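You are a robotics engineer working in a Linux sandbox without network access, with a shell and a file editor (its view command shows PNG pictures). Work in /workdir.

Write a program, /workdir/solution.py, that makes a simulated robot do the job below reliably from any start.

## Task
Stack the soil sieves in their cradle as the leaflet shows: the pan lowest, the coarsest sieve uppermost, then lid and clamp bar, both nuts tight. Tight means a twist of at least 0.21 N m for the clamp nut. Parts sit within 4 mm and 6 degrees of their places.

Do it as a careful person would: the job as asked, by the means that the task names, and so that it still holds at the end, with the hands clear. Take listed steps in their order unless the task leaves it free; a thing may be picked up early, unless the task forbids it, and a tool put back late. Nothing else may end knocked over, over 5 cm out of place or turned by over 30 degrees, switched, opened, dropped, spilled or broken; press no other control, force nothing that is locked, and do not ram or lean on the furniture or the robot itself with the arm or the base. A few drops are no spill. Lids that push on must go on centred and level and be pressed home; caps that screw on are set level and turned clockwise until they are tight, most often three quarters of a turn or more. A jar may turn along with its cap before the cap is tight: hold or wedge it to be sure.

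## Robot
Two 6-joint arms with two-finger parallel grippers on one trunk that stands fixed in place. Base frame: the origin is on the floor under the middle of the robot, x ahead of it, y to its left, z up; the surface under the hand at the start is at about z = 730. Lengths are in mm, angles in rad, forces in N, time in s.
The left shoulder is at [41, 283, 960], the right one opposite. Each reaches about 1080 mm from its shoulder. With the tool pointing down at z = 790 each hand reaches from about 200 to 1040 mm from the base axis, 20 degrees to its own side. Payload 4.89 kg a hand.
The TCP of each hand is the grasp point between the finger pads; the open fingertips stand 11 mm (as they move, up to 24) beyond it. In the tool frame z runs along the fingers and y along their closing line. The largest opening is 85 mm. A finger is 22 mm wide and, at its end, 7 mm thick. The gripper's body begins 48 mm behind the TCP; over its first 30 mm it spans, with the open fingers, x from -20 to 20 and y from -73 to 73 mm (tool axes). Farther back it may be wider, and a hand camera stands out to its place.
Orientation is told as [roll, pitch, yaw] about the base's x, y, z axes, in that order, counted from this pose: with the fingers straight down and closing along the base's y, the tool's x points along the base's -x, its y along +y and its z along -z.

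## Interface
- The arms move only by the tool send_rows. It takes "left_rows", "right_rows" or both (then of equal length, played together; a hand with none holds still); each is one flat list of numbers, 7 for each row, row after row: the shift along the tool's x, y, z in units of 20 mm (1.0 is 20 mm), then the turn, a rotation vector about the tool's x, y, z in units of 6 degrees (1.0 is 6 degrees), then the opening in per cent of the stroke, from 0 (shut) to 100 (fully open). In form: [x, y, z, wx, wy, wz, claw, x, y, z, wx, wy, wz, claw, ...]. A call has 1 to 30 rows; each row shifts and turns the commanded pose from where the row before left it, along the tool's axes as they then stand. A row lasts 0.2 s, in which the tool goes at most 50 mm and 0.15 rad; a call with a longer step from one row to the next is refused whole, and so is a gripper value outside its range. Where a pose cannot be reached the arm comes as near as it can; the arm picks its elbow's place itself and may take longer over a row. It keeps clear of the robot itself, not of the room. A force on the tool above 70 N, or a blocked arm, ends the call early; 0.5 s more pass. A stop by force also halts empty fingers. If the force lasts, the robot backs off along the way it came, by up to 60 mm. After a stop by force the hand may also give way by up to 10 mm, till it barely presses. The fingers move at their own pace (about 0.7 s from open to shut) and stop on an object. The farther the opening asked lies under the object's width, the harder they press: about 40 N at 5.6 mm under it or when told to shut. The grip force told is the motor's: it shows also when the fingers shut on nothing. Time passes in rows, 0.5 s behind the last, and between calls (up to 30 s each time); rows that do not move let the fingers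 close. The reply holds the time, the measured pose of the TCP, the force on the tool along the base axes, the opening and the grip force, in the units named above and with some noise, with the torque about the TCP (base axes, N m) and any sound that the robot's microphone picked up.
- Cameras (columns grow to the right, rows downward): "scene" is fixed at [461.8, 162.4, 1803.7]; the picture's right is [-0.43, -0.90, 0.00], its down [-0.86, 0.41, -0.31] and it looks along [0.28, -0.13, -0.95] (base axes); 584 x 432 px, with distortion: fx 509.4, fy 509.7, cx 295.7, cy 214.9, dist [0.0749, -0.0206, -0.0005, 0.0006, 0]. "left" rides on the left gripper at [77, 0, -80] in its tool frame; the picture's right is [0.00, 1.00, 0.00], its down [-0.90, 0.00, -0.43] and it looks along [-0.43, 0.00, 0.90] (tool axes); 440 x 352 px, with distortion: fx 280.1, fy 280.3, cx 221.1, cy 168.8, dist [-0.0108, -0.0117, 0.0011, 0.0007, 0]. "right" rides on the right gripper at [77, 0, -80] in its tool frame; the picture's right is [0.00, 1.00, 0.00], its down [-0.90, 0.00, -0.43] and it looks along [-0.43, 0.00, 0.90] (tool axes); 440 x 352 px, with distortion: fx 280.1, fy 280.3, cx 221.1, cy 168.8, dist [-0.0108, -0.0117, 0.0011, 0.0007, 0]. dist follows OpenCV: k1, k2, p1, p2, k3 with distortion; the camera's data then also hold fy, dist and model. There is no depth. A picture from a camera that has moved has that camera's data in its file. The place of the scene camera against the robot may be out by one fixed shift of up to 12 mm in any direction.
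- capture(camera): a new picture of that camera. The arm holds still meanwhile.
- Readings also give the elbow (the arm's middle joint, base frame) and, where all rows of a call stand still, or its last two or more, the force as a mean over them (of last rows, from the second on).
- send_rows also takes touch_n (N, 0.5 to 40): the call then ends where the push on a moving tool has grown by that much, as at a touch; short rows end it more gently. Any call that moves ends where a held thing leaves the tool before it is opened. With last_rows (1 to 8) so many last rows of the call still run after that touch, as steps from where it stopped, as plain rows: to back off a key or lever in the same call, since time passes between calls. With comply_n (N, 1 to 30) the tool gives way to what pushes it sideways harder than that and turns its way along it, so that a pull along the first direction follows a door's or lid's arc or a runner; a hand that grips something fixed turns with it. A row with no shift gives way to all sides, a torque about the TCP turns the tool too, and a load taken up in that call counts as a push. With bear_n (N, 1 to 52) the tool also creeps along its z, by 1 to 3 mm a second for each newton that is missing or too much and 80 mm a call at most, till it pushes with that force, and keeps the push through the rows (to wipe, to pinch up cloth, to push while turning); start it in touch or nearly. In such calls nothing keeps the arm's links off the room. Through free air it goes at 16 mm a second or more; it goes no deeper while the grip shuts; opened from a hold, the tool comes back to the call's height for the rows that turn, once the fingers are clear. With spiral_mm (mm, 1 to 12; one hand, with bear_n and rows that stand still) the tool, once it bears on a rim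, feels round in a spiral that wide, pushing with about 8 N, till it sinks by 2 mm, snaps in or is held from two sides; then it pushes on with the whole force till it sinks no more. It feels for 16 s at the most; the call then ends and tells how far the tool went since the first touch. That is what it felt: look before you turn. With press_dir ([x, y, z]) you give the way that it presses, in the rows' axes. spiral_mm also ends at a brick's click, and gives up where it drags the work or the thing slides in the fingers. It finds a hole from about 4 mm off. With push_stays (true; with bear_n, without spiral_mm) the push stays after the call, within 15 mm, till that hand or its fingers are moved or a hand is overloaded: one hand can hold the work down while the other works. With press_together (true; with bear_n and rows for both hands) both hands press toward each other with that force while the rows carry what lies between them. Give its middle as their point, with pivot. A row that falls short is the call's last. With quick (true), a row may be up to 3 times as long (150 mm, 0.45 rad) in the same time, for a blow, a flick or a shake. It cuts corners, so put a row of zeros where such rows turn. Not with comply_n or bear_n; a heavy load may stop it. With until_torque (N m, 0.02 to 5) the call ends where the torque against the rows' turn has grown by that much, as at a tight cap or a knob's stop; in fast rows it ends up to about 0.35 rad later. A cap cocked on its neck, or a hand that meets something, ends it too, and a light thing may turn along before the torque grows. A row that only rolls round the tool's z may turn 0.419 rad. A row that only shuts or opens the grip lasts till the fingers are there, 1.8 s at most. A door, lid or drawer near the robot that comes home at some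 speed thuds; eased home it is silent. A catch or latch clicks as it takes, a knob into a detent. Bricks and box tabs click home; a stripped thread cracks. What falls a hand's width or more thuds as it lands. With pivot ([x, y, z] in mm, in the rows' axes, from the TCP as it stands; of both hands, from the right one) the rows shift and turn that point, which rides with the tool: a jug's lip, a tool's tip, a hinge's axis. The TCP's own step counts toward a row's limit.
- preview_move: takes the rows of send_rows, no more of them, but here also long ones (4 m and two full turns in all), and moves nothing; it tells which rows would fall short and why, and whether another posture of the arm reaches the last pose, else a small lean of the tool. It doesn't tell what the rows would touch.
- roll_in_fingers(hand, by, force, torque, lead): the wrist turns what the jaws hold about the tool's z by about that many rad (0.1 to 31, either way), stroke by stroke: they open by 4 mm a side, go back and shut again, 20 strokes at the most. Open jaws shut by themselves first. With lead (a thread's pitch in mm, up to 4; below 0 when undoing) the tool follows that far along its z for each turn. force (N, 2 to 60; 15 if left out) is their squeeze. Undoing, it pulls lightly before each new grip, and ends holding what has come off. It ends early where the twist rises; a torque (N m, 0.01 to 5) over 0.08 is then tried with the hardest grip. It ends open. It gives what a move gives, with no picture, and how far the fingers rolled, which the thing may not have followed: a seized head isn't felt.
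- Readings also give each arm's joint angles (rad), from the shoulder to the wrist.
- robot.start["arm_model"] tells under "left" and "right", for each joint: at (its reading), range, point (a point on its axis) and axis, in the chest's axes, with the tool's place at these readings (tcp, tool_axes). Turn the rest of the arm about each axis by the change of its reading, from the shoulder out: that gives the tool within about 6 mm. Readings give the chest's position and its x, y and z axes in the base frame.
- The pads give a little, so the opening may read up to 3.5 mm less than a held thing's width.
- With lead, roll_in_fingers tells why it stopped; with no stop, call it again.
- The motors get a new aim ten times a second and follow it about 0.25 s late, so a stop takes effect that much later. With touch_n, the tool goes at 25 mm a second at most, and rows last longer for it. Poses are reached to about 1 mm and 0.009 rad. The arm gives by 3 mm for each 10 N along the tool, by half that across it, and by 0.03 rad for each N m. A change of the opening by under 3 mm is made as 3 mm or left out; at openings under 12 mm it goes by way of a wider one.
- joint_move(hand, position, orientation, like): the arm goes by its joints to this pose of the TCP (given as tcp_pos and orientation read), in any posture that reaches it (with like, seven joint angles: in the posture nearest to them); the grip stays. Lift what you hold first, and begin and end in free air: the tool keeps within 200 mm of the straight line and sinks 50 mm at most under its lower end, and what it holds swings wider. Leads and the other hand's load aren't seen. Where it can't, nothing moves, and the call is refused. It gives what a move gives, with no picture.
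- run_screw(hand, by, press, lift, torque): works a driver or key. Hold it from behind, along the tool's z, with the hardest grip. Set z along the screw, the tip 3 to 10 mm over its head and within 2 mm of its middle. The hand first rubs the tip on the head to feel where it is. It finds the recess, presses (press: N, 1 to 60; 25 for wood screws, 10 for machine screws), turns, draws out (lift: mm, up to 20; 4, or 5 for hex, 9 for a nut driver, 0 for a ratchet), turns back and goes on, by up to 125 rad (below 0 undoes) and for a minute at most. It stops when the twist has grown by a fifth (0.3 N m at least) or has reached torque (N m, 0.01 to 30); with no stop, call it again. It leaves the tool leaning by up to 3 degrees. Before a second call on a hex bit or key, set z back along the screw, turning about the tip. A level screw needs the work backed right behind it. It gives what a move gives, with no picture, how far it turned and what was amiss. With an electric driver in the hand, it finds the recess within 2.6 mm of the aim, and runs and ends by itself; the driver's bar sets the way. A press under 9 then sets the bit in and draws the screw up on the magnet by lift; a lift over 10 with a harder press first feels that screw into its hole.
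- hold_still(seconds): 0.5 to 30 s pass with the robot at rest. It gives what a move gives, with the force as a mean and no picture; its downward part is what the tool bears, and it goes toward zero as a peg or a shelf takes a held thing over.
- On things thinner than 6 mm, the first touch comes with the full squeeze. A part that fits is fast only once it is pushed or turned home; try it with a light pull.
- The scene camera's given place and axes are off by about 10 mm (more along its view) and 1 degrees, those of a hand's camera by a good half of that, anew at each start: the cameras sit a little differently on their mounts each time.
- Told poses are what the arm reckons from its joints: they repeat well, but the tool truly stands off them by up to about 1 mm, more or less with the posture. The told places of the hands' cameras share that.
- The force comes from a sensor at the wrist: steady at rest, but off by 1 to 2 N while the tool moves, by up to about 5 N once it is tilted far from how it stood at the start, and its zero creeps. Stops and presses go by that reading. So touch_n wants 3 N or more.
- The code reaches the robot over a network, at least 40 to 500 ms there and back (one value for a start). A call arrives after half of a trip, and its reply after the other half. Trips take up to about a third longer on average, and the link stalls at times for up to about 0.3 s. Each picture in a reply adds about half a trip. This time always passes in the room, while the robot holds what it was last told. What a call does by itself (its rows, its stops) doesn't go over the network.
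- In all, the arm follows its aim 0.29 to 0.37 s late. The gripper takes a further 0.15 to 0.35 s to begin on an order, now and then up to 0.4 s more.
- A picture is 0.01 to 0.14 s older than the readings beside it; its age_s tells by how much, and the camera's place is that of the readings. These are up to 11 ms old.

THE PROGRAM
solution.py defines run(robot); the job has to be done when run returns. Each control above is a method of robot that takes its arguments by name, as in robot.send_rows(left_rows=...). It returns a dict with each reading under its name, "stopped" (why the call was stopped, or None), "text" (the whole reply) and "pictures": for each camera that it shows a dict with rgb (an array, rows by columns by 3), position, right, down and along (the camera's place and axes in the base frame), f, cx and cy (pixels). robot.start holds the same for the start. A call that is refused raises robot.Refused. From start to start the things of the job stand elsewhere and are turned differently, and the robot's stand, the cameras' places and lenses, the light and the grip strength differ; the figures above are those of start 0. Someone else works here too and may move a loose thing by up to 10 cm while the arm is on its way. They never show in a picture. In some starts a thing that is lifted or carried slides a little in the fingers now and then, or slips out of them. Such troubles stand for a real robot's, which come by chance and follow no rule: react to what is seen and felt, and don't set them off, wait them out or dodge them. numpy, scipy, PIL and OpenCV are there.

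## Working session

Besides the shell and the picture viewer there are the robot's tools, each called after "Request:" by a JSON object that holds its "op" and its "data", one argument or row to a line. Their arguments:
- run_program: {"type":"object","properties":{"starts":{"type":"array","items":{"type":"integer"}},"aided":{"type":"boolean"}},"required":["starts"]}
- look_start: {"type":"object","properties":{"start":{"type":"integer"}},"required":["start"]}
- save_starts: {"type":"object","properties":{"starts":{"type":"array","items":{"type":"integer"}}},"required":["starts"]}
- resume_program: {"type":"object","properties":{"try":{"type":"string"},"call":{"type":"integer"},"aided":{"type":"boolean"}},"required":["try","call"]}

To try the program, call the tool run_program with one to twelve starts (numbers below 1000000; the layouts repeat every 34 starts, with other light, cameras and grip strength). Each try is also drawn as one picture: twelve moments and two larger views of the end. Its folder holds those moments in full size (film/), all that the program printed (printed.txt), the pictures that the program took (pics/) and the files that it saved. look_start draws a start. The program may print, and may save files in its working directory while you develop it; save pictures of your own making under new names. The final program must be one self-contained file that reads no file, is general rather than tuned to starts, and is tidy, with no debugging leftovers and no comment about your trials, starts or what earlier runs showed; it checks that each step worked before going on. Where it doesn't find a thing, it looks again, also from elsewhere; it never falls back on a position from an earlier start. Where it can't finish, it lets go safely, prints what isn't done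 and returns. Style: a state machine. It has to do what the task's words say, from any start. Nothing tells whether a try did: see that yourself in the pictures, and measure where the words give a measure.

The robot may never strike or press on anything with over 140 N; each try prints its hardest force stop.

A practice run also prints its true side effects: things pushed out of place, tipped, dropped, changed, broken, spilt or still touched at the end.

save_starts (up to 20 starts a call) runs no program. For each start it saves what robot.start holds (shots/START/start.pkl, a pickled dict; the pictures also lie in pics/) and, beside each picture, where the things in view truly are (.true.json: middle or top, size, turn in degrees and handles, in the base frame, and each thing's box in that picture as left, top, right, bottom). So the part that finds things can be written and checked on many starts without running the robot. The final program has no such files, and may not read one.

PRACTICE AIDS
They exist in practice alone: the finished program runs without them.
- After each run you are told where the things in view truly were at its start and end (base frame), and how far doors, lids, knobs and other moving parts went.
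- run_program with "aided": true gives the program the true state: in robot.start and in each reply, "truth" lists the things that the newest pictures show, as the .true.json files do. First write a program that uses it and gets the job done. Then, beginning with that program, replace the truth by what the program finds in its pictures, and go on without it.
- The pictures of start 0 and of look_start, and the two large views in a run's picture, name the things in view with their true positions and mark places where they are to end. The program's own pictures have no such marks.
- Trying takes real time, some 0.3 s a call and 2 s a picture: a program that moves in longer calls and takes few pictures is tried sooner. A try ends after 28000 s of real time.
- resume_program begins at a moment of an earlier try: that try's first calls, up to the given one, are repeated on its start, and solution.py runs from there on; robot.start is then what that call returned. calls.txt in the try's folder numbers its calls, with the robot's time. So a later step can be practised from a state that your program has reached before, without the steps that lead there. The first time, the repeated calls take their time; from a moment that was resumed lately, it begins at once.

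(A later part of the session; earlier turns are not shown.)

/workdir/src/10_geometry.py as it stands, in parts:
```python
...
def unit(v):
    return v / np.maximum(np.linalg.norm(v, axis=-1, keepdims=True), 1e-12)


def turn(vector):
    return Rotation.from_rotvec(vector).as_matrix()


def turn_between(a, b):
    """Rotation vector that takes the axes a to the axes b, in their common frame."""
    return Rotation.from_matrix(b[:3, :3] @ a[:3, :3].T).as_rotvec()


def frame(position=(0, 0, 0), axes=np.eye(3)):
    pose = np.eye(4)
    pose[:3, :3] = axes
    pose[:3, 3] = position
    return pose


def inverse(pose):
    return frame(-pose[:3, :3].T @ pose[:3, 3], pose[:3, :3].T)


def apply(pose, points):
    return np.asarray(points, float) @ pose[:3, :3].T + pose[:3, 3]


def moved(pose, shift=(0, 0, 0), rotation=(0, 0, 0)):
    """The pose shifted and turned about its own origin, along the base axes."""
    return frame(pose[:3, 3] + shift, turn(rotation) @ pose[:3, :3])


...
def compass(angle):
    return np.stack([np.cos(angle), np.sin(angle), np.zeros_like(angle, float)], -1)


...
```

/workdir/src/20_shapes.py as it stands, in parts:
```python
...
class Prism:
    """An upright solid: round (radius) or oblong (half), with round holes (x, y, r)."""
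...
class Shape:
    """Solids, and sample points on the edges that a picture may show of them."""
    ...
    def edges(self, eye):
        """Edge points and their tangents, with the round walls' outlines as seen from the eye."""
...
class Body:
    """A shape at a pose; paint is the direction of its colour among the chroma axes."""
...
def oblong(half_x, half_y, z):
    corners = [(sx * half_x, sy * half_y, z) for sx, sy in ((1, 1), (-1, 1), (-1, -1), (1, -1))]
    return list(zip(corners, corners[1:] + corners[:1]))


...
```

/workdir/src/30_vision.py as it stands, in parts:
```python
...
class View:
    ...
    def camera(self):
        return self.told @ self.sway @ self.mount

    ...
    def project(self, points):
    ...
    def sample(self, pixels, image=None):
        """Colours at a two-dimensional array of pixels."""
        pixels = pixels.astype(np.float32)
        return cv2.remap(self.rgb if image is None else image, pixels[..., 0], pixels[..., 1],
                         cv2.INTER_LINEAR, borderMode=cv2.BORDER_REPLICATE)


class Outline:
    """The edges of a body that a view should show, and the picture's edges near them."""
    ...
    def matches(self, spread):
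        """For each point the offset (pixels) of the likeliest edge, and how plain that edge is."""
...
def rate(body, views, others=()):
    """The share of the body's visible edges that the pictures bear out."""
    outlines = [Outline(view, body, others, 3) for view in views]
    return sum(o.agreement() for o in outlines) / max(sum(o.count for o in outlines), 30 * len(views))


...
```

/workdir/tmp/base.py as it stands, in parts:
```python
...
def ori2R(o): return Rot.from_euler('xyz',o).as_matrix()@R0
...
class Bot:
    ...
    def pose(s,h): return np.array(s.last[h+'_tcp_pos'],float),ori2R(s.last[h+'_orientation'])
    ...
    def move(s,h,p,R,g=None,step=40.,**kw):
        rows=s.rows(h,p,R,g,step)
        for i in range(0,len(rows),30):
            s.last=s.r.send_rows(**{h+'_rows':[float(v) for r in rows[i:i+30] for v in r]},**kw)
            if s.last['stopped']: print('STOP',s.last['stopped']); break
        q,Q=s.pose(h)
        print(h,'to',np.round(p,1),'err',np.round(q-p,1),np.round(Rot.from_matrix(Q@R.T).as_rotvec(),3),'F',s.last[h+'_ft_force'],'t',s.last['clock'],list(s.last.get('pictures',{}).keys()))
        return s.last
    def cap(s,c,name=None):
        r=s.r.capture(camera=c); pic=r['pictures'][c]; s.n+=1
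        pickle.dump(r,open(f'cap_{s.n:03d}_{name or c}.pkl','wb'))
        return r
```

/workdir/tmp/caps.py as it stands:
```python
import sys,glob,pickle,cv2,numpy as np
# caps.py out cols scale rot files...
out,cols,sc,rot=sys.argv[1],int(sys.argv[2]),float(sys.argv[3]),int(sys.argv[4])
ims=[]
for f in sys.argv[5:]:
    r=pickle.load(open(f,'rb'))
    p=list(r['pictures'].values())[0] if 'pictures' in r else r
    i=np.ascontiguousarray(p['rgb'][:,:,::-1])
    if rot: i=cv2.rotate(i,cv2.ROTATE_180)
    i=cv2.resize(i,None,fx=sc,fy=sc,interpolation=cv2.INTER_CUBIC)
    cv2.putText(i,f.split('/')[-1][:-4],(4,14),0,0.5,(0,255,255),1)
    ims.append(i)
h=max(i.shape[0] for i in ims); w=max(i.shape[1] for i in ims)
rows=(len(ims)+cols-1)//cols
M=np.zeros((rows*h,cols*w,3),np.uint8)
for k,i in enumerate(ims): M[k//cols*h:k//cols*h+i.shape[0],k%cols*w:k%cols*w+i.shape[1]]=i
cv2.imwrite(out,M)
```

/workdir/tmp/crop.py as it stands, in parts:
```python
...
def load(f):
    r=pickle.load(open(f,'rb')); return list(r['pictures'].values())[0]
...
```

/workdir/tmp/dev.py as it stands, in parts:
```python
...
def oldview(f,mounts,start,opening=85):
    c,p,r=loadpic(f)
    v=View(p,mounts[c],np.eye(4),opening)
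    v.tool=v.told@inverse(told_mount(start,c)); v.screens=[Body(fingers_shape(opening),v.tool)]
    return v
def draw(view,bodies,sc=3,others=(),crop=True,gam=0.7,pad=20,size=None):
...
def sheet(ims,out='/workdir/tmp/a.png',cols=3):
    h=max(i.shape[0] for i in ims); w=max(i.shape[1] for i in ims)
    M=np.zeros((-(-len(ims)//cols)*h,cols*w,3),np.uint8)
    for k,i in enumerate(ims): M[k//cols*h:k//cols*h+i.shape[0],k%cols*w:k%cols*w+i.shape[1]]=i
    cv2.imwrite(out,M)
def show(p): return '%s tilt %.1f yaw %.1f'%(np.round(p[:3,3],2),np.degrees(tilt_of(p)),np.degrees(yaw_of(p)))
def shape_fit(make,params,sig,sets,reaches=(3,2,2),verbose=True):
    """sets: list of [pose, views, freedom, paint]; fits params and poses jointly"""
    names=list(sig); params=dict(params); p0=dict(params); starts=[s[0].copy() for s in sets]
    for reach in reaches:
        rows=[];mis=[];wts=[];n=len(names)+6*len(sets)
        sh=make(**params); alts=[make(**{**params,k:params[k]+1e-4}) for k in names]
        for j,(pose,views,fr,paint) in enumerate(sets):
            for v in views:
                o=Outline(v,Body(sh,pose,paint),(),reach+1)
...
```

View /workdir/tmp/b.png

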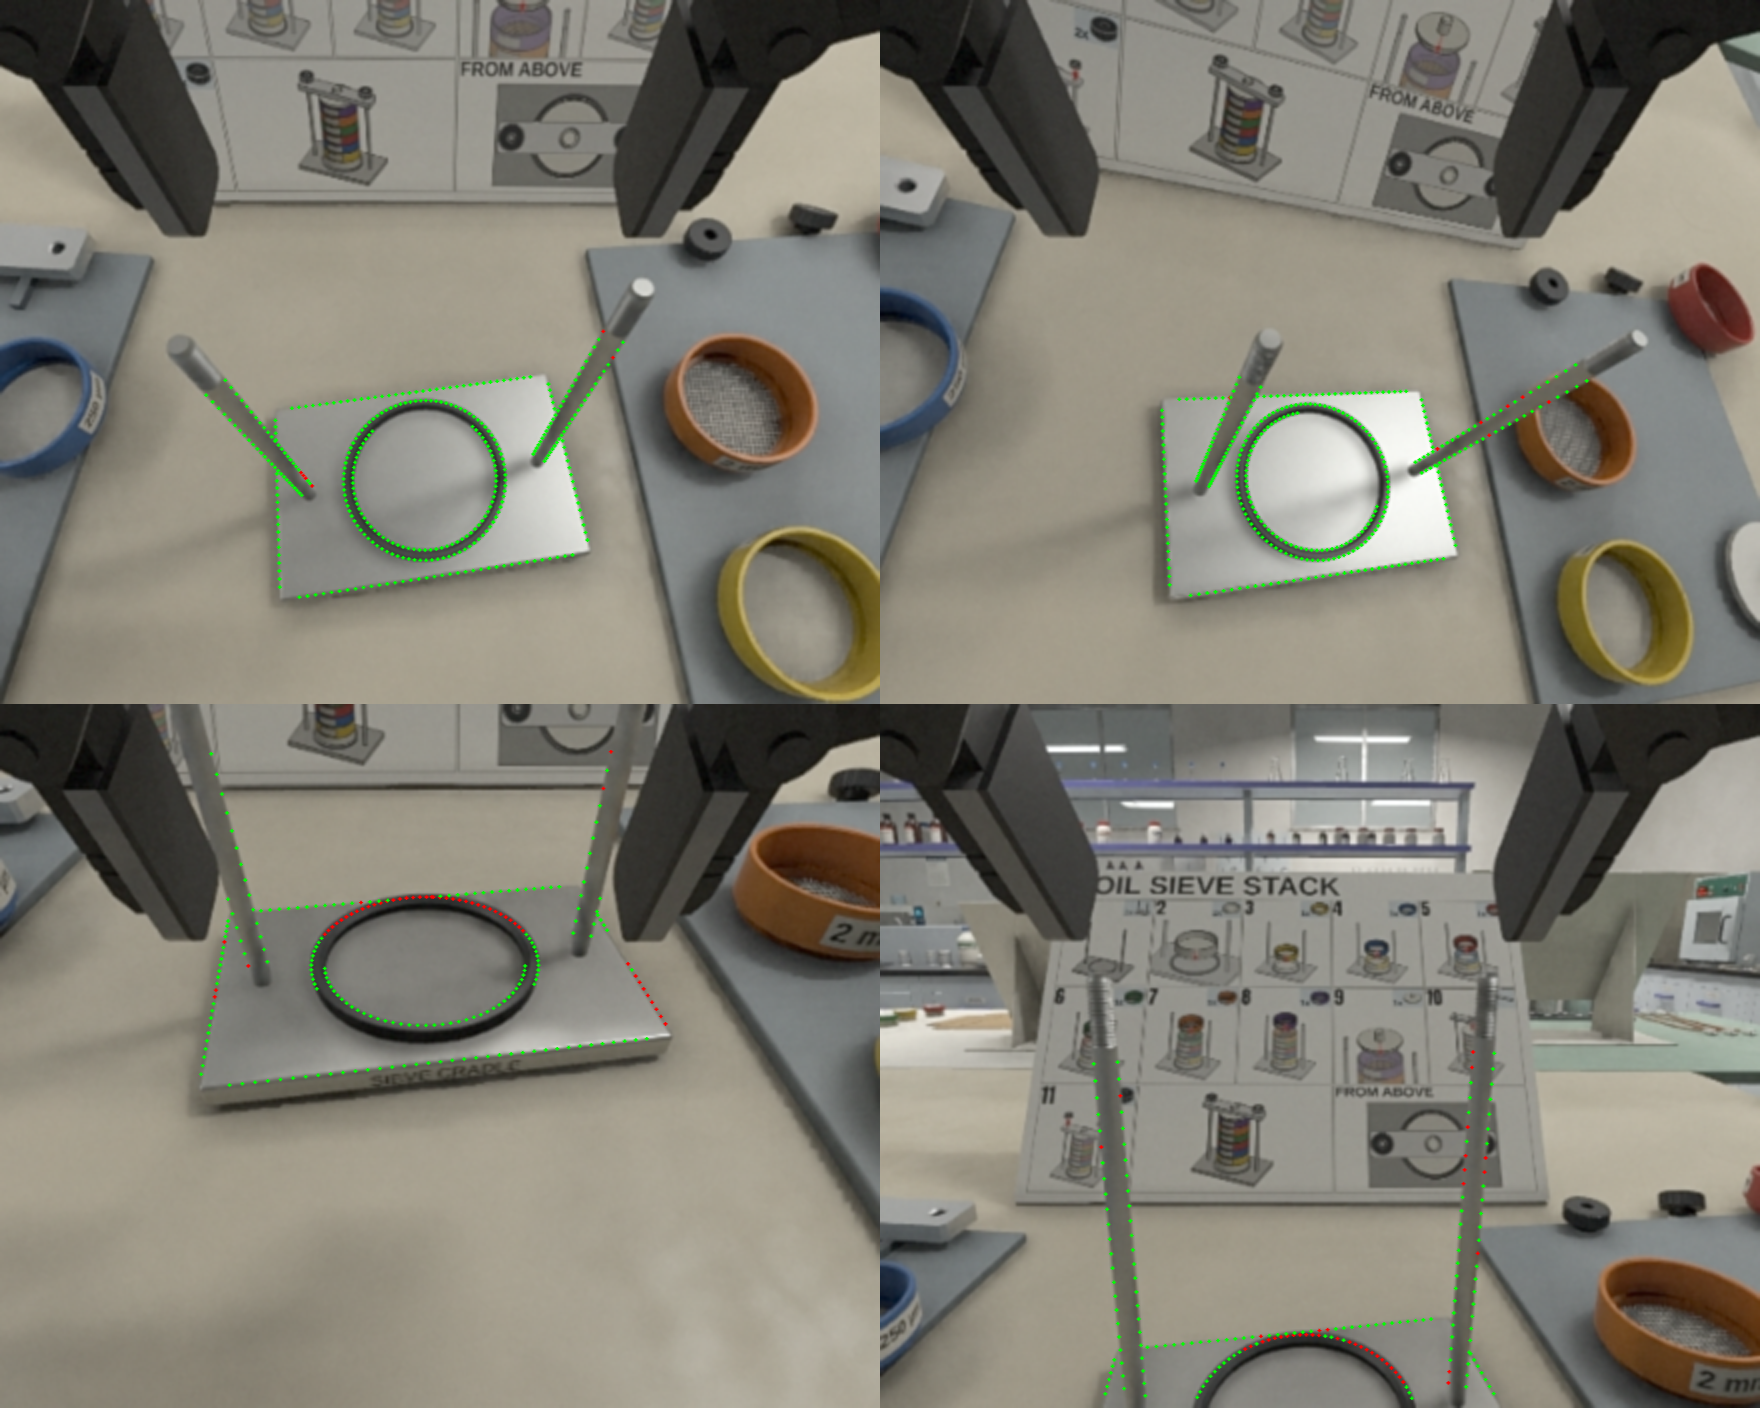

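```bash
cd /workdir && cat tmp/base.py > solution.py; cat >> solution.py <<'E'
def run(robot):
    b=Bot(robot)
    def orbit(h,name,c,views,safe=860):
        c=np.array(c,float)
        for yaw,pitch,d in views:
            R=ori2R([0,pitch,yaw])
            along=R@np.array([-0.43,0,0.903]); down=R@np.array([-0.903,0,-0.43])
            ray=along-0.1*down; ray/=np.linalg.norm(ray)
            cam=c-ray*d; tcp=cam-R@np.array([77,0,-80])
            q,Q=b.pose(h)
            if q[2]<safe-30: b.move(h,[q[0],q[1],safe],Q)
            b.move(h,[tcp[0],tcp[1],max(tcp[2],safe)],R)
            b.move(h,tcp,R); b.cap(h,name)
    b.move('right',[700,-300,900],ori2R([0,0,0]))
    orbit('right','lid',[725,-384,752],[(0,0,150),(1.2,0,150),(-1.2,0,150),(0,0.35,170),(0,-0.5,150),(0,-1.0,150),(0.8,-0.6,150)])
    orbit('right','orange',[820,-228,752],[(0,0,160),(1.2,0,160),(0.6,0.3,170),(0.4,-0.5,170),(0.9,-0.85,170)])
    orbit('right','nut',[945,-238,748],[(0,0,140),(1.2,0,140),(0.6,0.3,150),(0.4,-0.5,140),(0.9,-0.8,140),(-0.5,0,140)])
    orbit('right','tnut',[969,-324,742],[(0,0,140),(1.2,0,140),(-1.2,0,140),(0.0,0.3,150),(2.4,0,140)])
    b.move('right',[800,-330,1000],ori2R([0,0,1.0]))
    b.move('right',[600,-400,1050],ori2R([0,0,0]))
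    b.move('left',[700,200,1000],ori2R([0,0,0]))
    for y in [0,-0.8,-1.6,-2.4,0.8,1.6,2.4]:
        if y==0.8: b.move('left',[777,-43,980],ori2R([0,0,-0.8]))
        b.move('left',[777,-43,980],ori2R([0,0,y]))
        b.cap('left','cr')
    b.move('left',[777,-43,980],ori2R([0,0,0]))
    b.move('left',[700,-43,980],ori2R([0,-0.3,0]));b.cap('left','cr')
    b.move('left',[777,50,980],ori2R([-0.4,0,0]));b.cap('left','cr')
    b.move('left',[640,-43,990],ori2R([0,0,0]))
    b.move('left',[690,-43,830],ori2R([0,-0.3,0]));b.cap('left','cr')
    b.move('left',[700,-43,950],ori2R([0,-0.9,0]));b.cap('left','cr')
    b.move('left',[690,-43,980],ori2R([0,0,0]))
    b.move('left',[800,300,980],ori2R([0,0,0]))
    orbit('left','pan',[847,352,750],[(0,0,160),(1.2,0,160),(-1.2,0,160),(0,0.35,170),(0,-0.5,150),(-1.2,-0.95,150)])
    orbit('left','bar',[931,270,752],[(0,0,180),(-1.3,0,200),(0.7,0,190),(0,0.3,190),(0,-0.5,170),(0,-0.8,170),(-2.4,0,190)])
    b.move('left',[800,300,900],ori2R([0,0,-1]))
    orbit('left','purple',[684,250,752],[(0,0,160),(1.2,0,160),(-1.2,0,160),(0,0.4,170),(0,-0.5,150)])
E
```

```text
(no output)
```

Request:
{"op": "run_program", "data": {
  "starts": [0],
  "aided": true
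}}

```text
start 0: the program ran to its end; ended at 234 s after 184 calls; force stops 0; side effects: none; picture: runs/005_start0/film.png
truly, at the start (base frame, mm): sieve cradle middle [777.0, -43.0, 827.0], turned -81.0 degrees; sieve pan middle [847.0, 352.0, 749.0], turned -67.0 degrees; yellow soil sieve middle [706.0, -238.0, 752.0], turned -76.0 degrees; blue soil sieve middle [814.0, 190.0, 752.0], turned 5.0 degrees; red soil sieve middle [951.0, -406.0, 750.0], turned 134.0 degrees; green soil sieve middle [641.0, 376.0, 750.0], turned -49.0 degrees; orange soil sieve middle [820.0, -228.0, 752.0], turned -93.0 degrees; purple soil sieve middle [684.0, 250.0, 752.0], turned -91.0 degrees; sieve lid middle [725.0, -384.0, 752.0], turned 106.0 degrees; clamp bar middle [931.0, 270.0, 751.0], turned -94.0 degrees; clamp nut middle [945.0, -238.0, 746.0], turned 154.0 degrees; clamp nut middle [969.0, -324.0, 742.0], turned -122.0 degrees; clamp board middle [805.0, -288.0, 734.0], turned -85.0 degrees; sieve board middle [795.0, 282.0, 737.0], turned -94.0 degrees
truly, at the end (base frame, mm): sieve cradle middle [777.0, -43.0, 827.0], turned -81.0 degrees; sieve pan middle [847.0, 352.0, 749.0], turned -67.0 degrees; yellow soil sieve middle [706.0, -238.0, 752.0], turned -76.0 degrees; blue soil sieve middle [814.0, 190.0, 752.0], turned 5.0 degrees; red soil sieve middle [951.0, -406.0, 750.0], turned 134.0 degrees; green soil sieve middle [641.0, 376.0, 750.0], turned -49.0 degrees; orange soil sieve middle [820.0, -228.0, 752.0], turned -93.0 degrees; purple soil sieve middle [684.0, 250.0, 752.0], turned -91.0 degrees; sieve lid middle [725.0, -384.0, 752.0], turned 106.0 degrees; clamp bar middle [931.0, 270.0, 751.0], turned -94.0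 degrees; clamp nut middle [945.0, -238.0, 746.0], turned 154.0 degrees; clamp nut middle [969.0, -324.0, 742.0], turned -122.0 degrees; sieve board middle [795.0, 282.0, 737.0], turned -94.0 degrees; clamp board middle [805.0, -288.0, 734.0], turned -85.0 degrees
r [-0.9 -0.2 -0.4] [0.006 0.002 0.   ] F [-0.3, -0.2, 0.7] t 192.4 []
left to [972.4 270.  860. ] err [-24.9   6.8  -7.7] [ 0.079 -0.224  0.519] F [-0.9, 0.2, -0.1] t 193.7 []
left to [972.4 270.  842.6] err [-26.2   6.3   9.6] [ 0.07  -0.217  0.513] F [-0.4, 0.1, -0.4] t 194.6 []
left to [909.8 270.  860. ] err [ 0.4 -0.2 -0.6] [ 0.006 -0.001 -0.006] F [0.4, -0.4, -0.7] t 196.7 []
left to [909.8 270.  831.6] err [-0.4  0.2  0.7] [-0.002  0.002  0.003] F [-0.4, 0.2, -0.6] t 197.6 []
left to [887.2 270.  860. ] err [ 0.1 -0.2 -0.6] [ 0.    -0.001  0.003] F [-0.4, 0.0, -1.2] t 199.2 []
left to [887.2 270.  821.8] err [ 0.2  0.  -0.1] [-0.001 -0.003 -0.005] F [-0.3, 0.0, -1.0] t 200.2 []
left to [887.4 270.  860. ] err [-0.1  0.1 -0.1] [0. 0. 0.] F [-1.0, 0.2, -1.4] t 201.2 []
left to [921.6 261.4 860. ] err [ 0.1 -0.5  0.4] [ 0.001  0.001 -0.002] F [-1.1, 0.0, 0.0] t 205.7 []
left to [921.6 261.4 850.8] err [ 0.4  0.  -0.9] [ 0.001  0.001 -0.   ] F [-0.4, -0.3, 0.4] t 206.7 []
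left to [800 300 900] err [-0.8 -0.4 -0.2] [-0.002 -0.001  0.003] F [-0.1, -0.3, 0.1] t 209.7 []
left to [706.9 250.  860. ] err [-0.6  0.1  0.1] [-0.002 -0.001  0.002] F [-0.3, 0.5, 0.5] t 212.0 []
left to [706.9 250.  822.6] err [ 0.7 -0.4 -0.1] [-0.002 -0.     0.002] F [-0.8, 0.2, 0.4] t 212.9 []
left to [707.6 249.6 860. ] err [0.2 0.1 0.5] [ 0.    -0.001  0.   ] F [-0.8, 0.2, -0.2] t 214.0 []
left to [692.3 271.4 860. ] err [-0.3  0.7 -0.1] [ 0.001 -0.003 -0.004] F [-0.4, -0.3, 0.3] t 216.7 []
left to [692.3 271.4 822.6] err [-0.1 -0.4  0.7] [0.004 0.006 0.003] F [-0.2, 0.3, 0.4] t 217.6 []
left to [692.2 271.  860. ] err [-0.3  0.1 -0.8] [0. 0. 0.] F [-0.6, -0.3, -0.7] t 218.6 []
left to [692.3 228.6 860. ] err [0.3 0.4 1.3] [-0.002 -0.001 -0.003] F [-0.7, 1.0, 0.3] t 223.2 []
left to [692.3 228.6 822.6] err [-0.1  0.1 -0.2] [-0.001 -0.    -0.001] F [-0.7, -0.2, 0.6] t 224.1 []
left to [692.2 228.7 860. ] err [-0.4  0.  -0.2] [-0.002 -0.001  0.   ] F [-0.2, -0.4, -0.2] t 225.1 []
left to [733.2 250.  860. ] err [ 0.2 -0.3 -0.5] [-0.002 -0.001  0.001] F [-1.8, 0.1, -0.7] t 227.8 []
left to [733.2 250.  818.1] err [-0.3  0.1  0.4] [-0.002  0.002 -0.001] F [-1.2, -0.2, 1.5] t 229.0 []
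left to [732.9 250.1 860. ] err [ 0.   0.  -0.2] [-0.    -0.002  0.   ] F [-1.4, -0.1, -0.4] t 230.2 []
left to [677.8 250.  860. ] err [0.  0.3 0.1] [0.006 0.003 0.   ] F [-0.1, 0.1, -0.3] t 232.3 []
left to [677.8 250.  818.3] err [ 0.2 -0.3  0.1] [-0.004 -0.003  0.002] F [-0.9, 0.0, 0.4] t 233.5 []
```

```bash
cd /workdir && python3 - <<'E'
import re
s=open('tmp/dev.py').read()
i=s.index('def shape_fit')
s=s[:i]+'''def shape_fit(make,params,sig,sets,reaches=(3,2,2),verbose=True,mounts=None):
    """sets: list of [pose, views, freedom, paint]; fits params and poses (and mounts) jointly"""
    names=list(sig); params=dict(params); p0=dict(params); starts=[s[0].copy() for s in sets]
    V=[v for s in sets for v in s[1]]; M=list(mounts or [])
    for reach in reaches:
        rows=[];mis=[];wts=[];a0=len(names)+6*len(sets);a1=a0+6*len(M);n=a1+6*len(V)
        sh=make(**params); alts=[make(**{**params,k:params[k]+1e-4}) for k in names]; vi=-1
        for j,(pose,views,fr,paint) in enumerate(sets):
            for v in views:
                vi+=1
                o=Outline(v,Body(sh,pose,paint),(),reach+1)
                if not o.count: continue
                off,pl=o.matches(reach*.7)
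                e=apply(inverse(pose),v.eye); P,_=sh.edges(e)
                idx=[np.argmin(np.abs(P-q).sum(1)) for q in o.points]
                r=np.zeros((o.count,n))
                for k,a in enumerate(alts):
                    Q=a.edges(e)[0]
                    if Q.shape==P.shape: r[:,k]=np.sum(((Q-P)[idx]/1e-4)@pose[:3,:3].T*o.across,1)
                w=apply(pose,o.points)
                r[:,len(names)+6*j:len(names)+6*j+6]=np.hstack([o.across,np.cross(w-pose[:3,3],o.across)])
                ax=v.camera[:3,:3]; cj=-np.hstack([o.across@ax,np.cross(w-v.eye,o.across)@ax])
                for k,m in enumerate(M):
                    if m is v.mount: r[:,a0+6*k:a0+6*k+6]=cj
                r[:,a1+6*vi:a1+6*vi+6]=cj
                rows.append(r*o.scale[:,None]);mis.append(off);wts.append(pl)
        A=np.vstack(rows);m=np.concatenate(mis);w=np.concatenate(wts)
        sp=np.r_[[sig[k] for k in names],np.concatenate([s[2] for s in sets]),np.tile(MOUNT_ERROR,len(M)),np.tile(SWAY_ERROR,len(V))]
        dr=np.r_[[params[k]-p0[k] for k in names],np.concatenate([np.r_[s[0][:3,3]-a[:3,3],turn_between(a,s[0])] for s,a in zip(sets,starts)]+[np.r_[e[:3,3],turn_between(np.eye(4),e)] for e in M+[v.sway for v in V]])]
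        st=np.zeros(n)
        for width in np.geomspace(reach*.7,.6,5):
            t=w/(1+((m-A@st)/width)**2)**2
            H=A.T@(A*t[:,None])+np.diag(sp**-2.)
            st=np.linalg.solve(H,A.T@(m*t)-dr/sp**2)
        for k,nm in enumerate(names): params[nm]+=st[k]
        for j,s in enumerate(sets): d=st[len(names)+6*j:][:6]; s[0]=moved(s[0],d[:3],d[3:])
        for e,d in zip(M+[v.sway for v in V],st[a0:].reshape(-1,6)): e[:]=e@frame(d[:3],turn(d[3:]))
    sd=np.sqrt(np.diag(np.linalg.inv(H)))
    if verbose:
        print(', '.join('%s=%.2f(%.2f)'%(k,params[k],sd[i]) for i,k in enumerate(names)))
        for s in sets: print('   ',show(s[0]),'match %.2f'%rate(Body(make(**params),s[0],s[3]),s[1]))
        for e in M: print('    mount',e[:3,3],turn_between(np.eye(4),e)*1000)
    return params
'''
open('tmp/dev.py','w').write(s)
E
cat > tmp/t1.py <<'E'
exec(open('/workdir/tmp/dev.py').read())
start=pickle.load(open('shots/0/start.pkl','rb'))
mounts={'left':np.eye(4),'right':np.eye(4)}
def V(*pats): return [oldview(f,mounts,start) for p in pats for f in sorted(glob.glob('runs/'+p+'.pkl'))]
vr=V('004_start0/cap_*_cr','004_start0/cap_*_post'); vl=V('005_start0/cap_*_cr')
def cradle(ri=41,ro=46,rz=16,pz=12,px=66,pr=3.8,hx=84.5,hy=54.5,rz2=16,top=195,tr=3.3):
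    return Shape([Prism(PALE,2,pz,half=(hx,hy)),Prism(DARK,pz,max(rz,rz2),ro,holes=((0,0,ri),))]+[Prism(PALE,pz,top,pr,at=(s*px,0)) for s in(-1,1)],
      circles=[(0,0,ri,rz2),(0,0,ro,rz),(0,0,ri,pz),(0,0,ro,pz)]+[(s*px,0,tr,top) for s in(-1,1)],lines=oblong(hx,hy,pz),walls=[(s*px,0,pr,20,165) for s in(-1,1)])
p=frame((777,-43,730),turn(UP*np.radians(-81)))
sets=[]
for vs in (vr,vl):
    b=fit(Body(cradle(),p),vs,(3,3,.1,1e-4,1e-4,.03),reaches=(14,10,8,6,4,3,2,2),calibrate=True)
    print(show(b.pose),b.match); sets.append([b.pose,vs,(3,3,.01,1e-4,1e-4,.03),None])
P=dict(ri=41,ro=46,rz=16,rz2=16,pz=12,px=66,pr=3.8,hx=84.5,hy=54.5,top=195,tr=3.3)
for it in range(2):
    P=shape_fit(cradle,P,dict(ri=2,ro=2,rz=2,rz2=2,pz=2,px=2,pr=1,hx=1,hy=1,top=.01,tr=1),sets,mounts=[mounts['right'],mounts['left']],reaches=(3,3,2,2))
sheet([draw(v,[Body(cradle(**P),s[0])],2,crop=False) for s in sets for v in (s[1][0],s[1][-2])],'tmp/b.png',cols=2)
pickle.dump(mounts,open('tmp/mounts0.pkl','wb'))
E
time python3 tmp/t1.py;  python3 tmp/caps.py tmp/a.png 3 1.5 1 runs/005_start0/cap_0{06,12,17,40,46}*.pkl runs/005_start0/cap_045*.pkl
```

```text
[776.2  -42.42 730.04] tilt 0.0 yaw -81.3 0.8512074860240496
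[776.2  -43.03 730.02] tilt 0.0 yaw -81.4 0.7839756099662254
ri=41.32(0.05), ro=45.58(0.05), rz=17.72(0.18), rz2=13.15(0.18), pz=12.32(0.17), px=65.98(0.07), pr=3.63(0.03), hx=84.22(0.09), hy=53.99(0.06), top=195.00(0.01), tr=3.03(0.03)
    [776.26 -42.47 730.04] tilt 0.0 yaw -81.4 match 0.89
    [776.25 -43.12 730.02] tilt 0.0 yaw -81.4 match 0.82
    mount [-3.524 -3.46  -2.849] [ 5.096 -1.639 -1.47 ]
    mount [ 2.334 -0.325 -9.6  ] [-2.504  3.281  3.482]
ri=41.33(0.05), ro=45.58(0.05), rz=17.73(0.18), rz2=13.10(0.18), pz=12.20(0.17), px=65.99(0.07), pr=3.63(0.03), hx=84.24(0.09), hy=54.01(0.06), top=195.00(0.01), tr=3.03(0.03)
    [776.26 -42.47 730.04] tilt 0.0 yaw -81.4 match 0.89
    [776.25 -43.12 730.02] tilt 0.0 yaw -81.4 match 0.82
    mount [-3.522 -3.46  -2.874] [ 5.113 -1.647 -1.443]
    mount [ 2.323 -0.27  -9.608] [-2.32   3.317  3.554]
real	0m7.602s
user	0m9.200s
sys	0m0.393s
```

View /workdir/tmp/a.png

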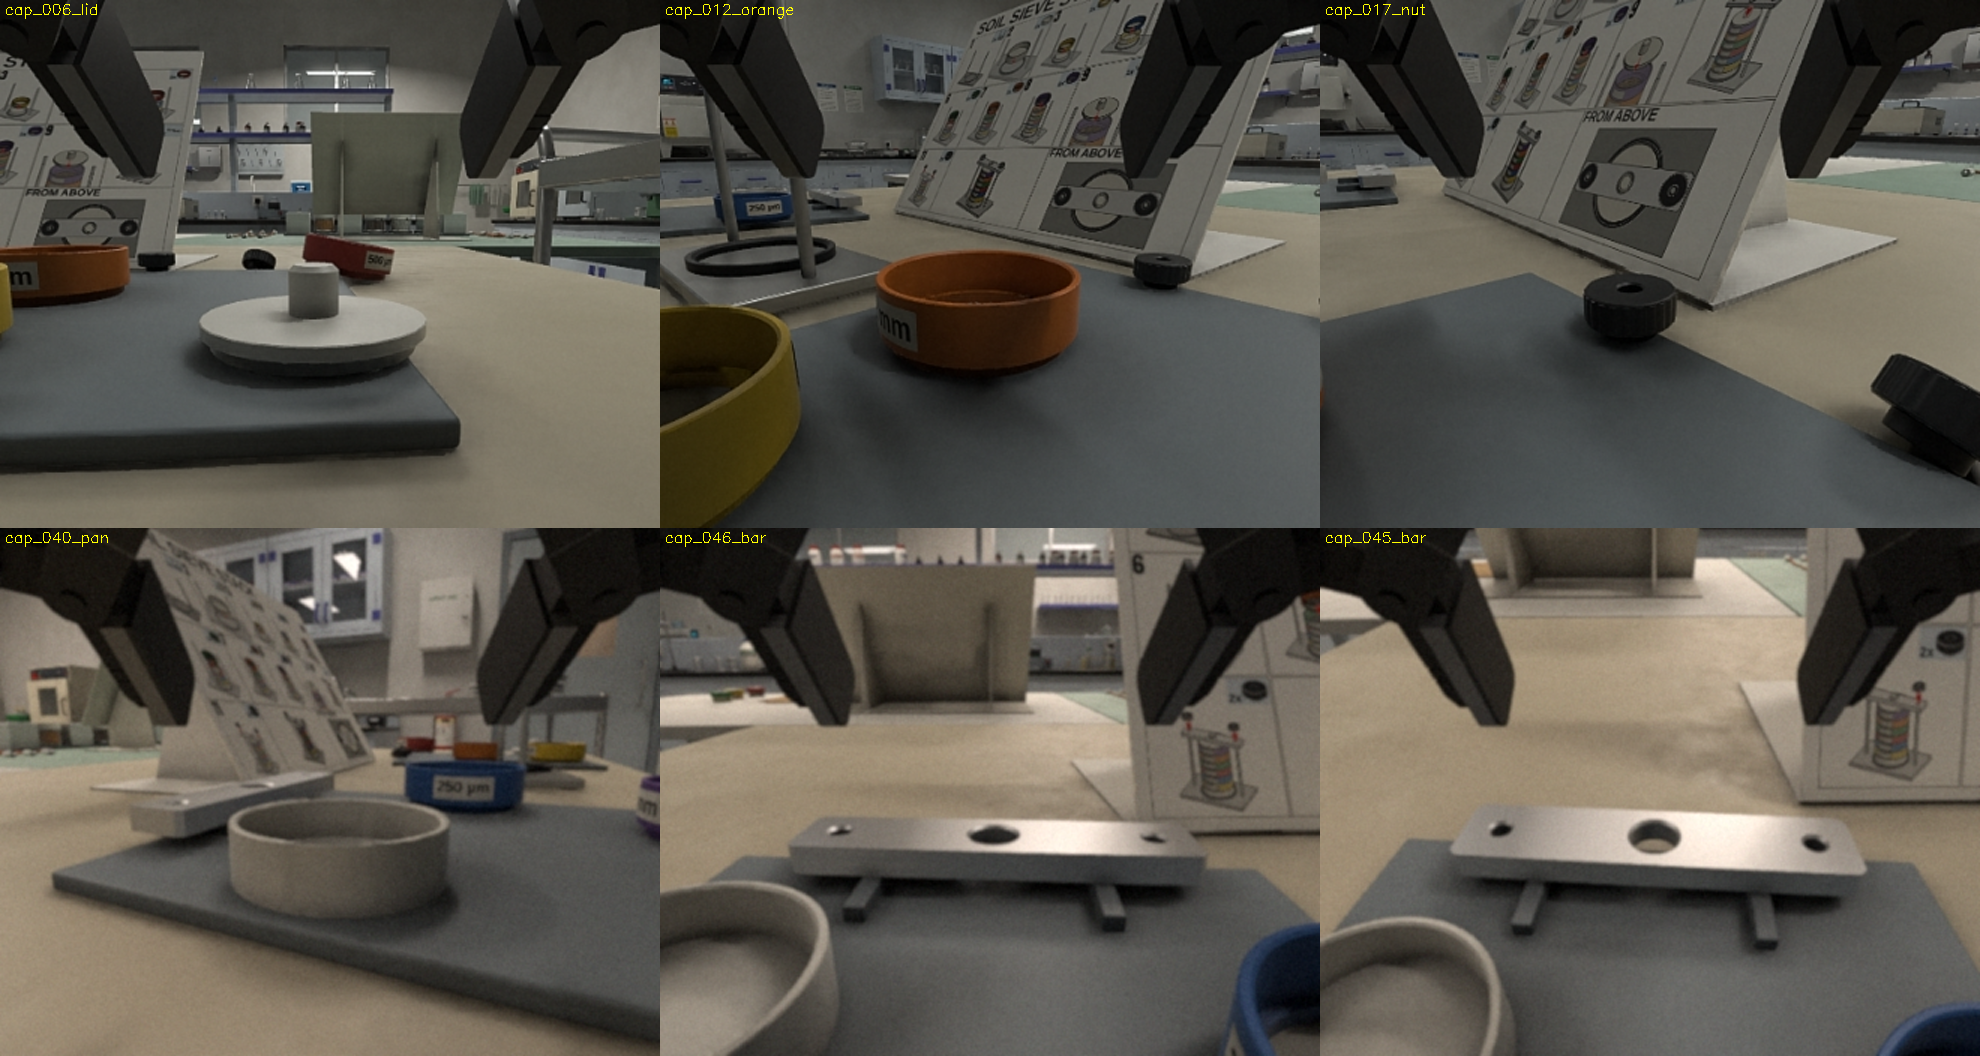

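```bash
cd /workdir && cat > tmp/t2.py <<'E'
exec(open('/workdir/tmp/dev.py').read())
start=pickle.load(open('shots/0/start.pkl','rb'))
mounts=pickle.load(open('tmp/mounts0.pkl','rb'))
def V(*pats): return [oldview(f,mounts,start) for p in pats for f in sorted(glob.glob('runs/'+p+'.pkl'))]
def paint_of(views,pose):
    v=views[0]; px=v.project(apply(pose,38.5*compass(np.linspace(0,6.28,40))+UP*27.5))
    c=np.median(v.sample(px[None])[0],0); return unit(CHROMA@c)
FR=(2,2,.5,.003,.003,1e-4)
ims=[]
def go(make,P,sig,items,coloured=False,FR=FR):
    sets=[]
    for pose,vs in items:
        pt=paint_of(vs,pose) if coloured else None
        b=fit(Body(make(**P),pose,pt),vs,FR); sets.append([b.pose,vs,FR,pt])
    for it in range(2): P=shape_fit(make,P,sig,sets,reaches=(4,3,2,2),verbose=it==1)
    for s in sets[:2]:
        for v in (s[1][0],s[1][-2]): ims.append(draw(v,[Body(make(**P),s[0],s[3])],4,size=440,pad=10))
def sieve(ro=39.8,ro2=39.9,top=28,sh=6,ri=37,zi=27,rm=33,zm=7,rs=36.3):
    return Shape([Prism(PAINT,sh,top,max(ro,ro2),holes=((0,0,ri),)),Prism(PAINT,0,zm,rs,holes=((0,0,rm),)),Prism(PAINT,sh,zm,ri+1,holes=((0,0,rm),)),Prism(MESH,zm-1,zm-.01,rm+.5)],
       circles=[(0,0,ro,top),(0,0,ro2,sh),(0,0,ri,zi),(0,0,rm,zm),(0,0,rs,0)],walls=[(0,0,ro2,sh+2,top-2)])
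go(sieve,dict(ro=39.8,ro2=39.9,top=28,sh=6,ri=37,zi=27,rm=33,zm=7,rs=36.3),dict(ro=1,ro2=1,top=.1,sh=1,ri=1,zi=1,rm=2,zm=2,rs=1),
 [(frame((706,-238,738)),V('004_start0/cap_*_yellow')),(frame((684,250,738)),V('005_start0/cap_*_purple')),(frame((820,-228,738)),V('005_start0/cap_*_orange'))],True)
def pan(ro=39.8,ro2=39.9,top=22,ri=37,zi=21,zf=3,rf=37):
    return Shape([Prism(PALE,0,top,max(ro,ro2),holes=((0,0,min(ri,rf)),)),Prism(PALE,0,zf,38)],circles=[(0,0,ro,top),(0,0,ro2,0),(0,0,ri,zi),(0,0,rf,zf)],walls=[(0,0,ro2,2,top-2)])
go(pan,dict(ro=39.8,ro2=39.9,top=22,ri=37,zi=21,zf=3,rf=37),dict(ro=1,ro2=1,top=.1,ri=1,zi=1,zf=2,rf=1),[(frame((847,352,738)),V('005_start0/cap_*_pan'))])
def lid(ro=39.8,ro2=39.9,z1=11,z0=6,rk=9,zk=27,rt=7.5,top=29,rs=36.3):
    return Shape([Prism(PALE,z0,z1,max(ro,ro2)),Prism(PALE,0,z0,rs),Prism(PALE,z1,zk,rk),Prism(PALE,z1,top,rt)],circles=[(0,0,ro,z1),(0,0,ro2,z0),(0,0,rk,zk),(0,0,rk,z1),(0,0,rt,top),(0,0,rs,0)],walls=[(0,0,rk,z1+2,zk-1)])
go(lid,dict(ro=39.8,ro2=39.9,z1=11,z0=6,rk=9,zk=27,rt=7.5,top=29,rs=36.3),dict(ro=1,ro2=1,z1=2,z0=2,rk=2,zk=2,rt=2,top=.1,rs=1),[(frame((725,-384,738)),V('005_start0/cap_*_lid'))])
def nut(ro=14.7,ro2=14.7,top=16,z0=6,rb=9,rh=4.2,zh=15.5):
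    return Shape([Prism(DARK,z0,top,max(ro,ro2)),Prism(DARK,0,z0,rb),Prism(MESH,zh-1,top+.01,rh)],circles=[(0,0,ro,top),(0,0,ro2,z0),(0,0,rb,0)],walls=[(0,0,ro2,z0+2,top-2),(0,0,rb,1,z0-1)])
go(nut,dict(ro=14.7,ro2=14.7,top=16,z0=6,rb=9),dict(ro=1,ro2=1,top=.1,z0=2,rb=2),[(frame((945,-238,738)),V('005_start0/cap_*_nut'))])
def bar(hx=82,hy=17,top=12,px=66,rh=5,rc=10.5,hy2=17,hx2=82,z0=0):
    hs=((0,0,rc),(px,0,rh),(-px,0,rh))
    return Shape([Prism(PALE,z0,top,half=(max(hx,hx2),max(hy,hy2)),holes=hs)],circles=[(*h,top) for h in hs],lines=oblong(hx,hy,top)+oblong(hx2,hy2,z0))
go(bar,dict(hx=82,hy=17,top=12,px=66,rh=5,rc=10.5,hy2=17,hx2=82,z0=0),dict(hx=1,hy=1,top=.1,px=1,rh=1,rc=2,hy2=1,hx2=1,z0=1),[(frame((931,270,745),turn(UP*np.radians(-94))),V('005_start0/cap_*_bar'))],FR=(2,2,.5,.003,.003,.02))
sheet(ims,cols=4)
E
time python3 tmp/t2.py
```

```text
ro=39.87(0.04), ro2=39.85(0.06), top=28.00(0.08), sh=5.96(0.19), ri=36.73(0.10), zi=26.91(0.24), rm=33.82(0.07), zm=2.38(0.18), rs=34.39(0.17)
    [ 705.28 -237.58  738.02] tilt 0.1 yaw -0.0 match 0.89
    [683.28 249.78 737.92] tilt 0.2 yaw 0.0 match 0.64
    [ 819.87 -227.8   737.74] tilt 0.2 yaw -0.0 match 0.83
ro=40.19(0.05), ro2=40.10(0.09), top=21.83(0.09), ri=36.97(0.05), zi=20.93(0.14), zf=3.71(0.23), rf=37.10(0.09)
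    [846.3  351.28 738.03] tilt 0.1 yaw 0.0 match 0.83
ro=39.84(0.05), ro2=39.75(0.08), z1=10.85(0.14), z0=6.17(0.17), rk=8.93(0.04), zk=26.92(0.16), rt=6.99(0.06), top=28.99(0.10), rs=34.84(0.22)
    [ 724.79 -383.33  737.91] tilt 0.1 yaw 0.0 match 0.83
ro=15.14(0.07), ro2=15.06(0.10), top=15.96(0.10), z0=6.32(0.29), rb=8.39(0.37)
    [ 944.09 -237.26  736.99] tilt 0.1 yaw -0.0 match 0.87
hx=82.49(0.11), hy=17.55(0.05), top=11.99(0.10), px=65.94(0.09), rh=3.86(0.06), rc=9.72(0.07), hy2=17.20(0.41), hx2=82.00(1.00), z0=-0.46(0.35)
    [930.58 269.95 744.39] tilt 0.2 yaw -94.2 match 0.78
real	0m4.029s
user	0m5.565s
sys	0m0.188s
```

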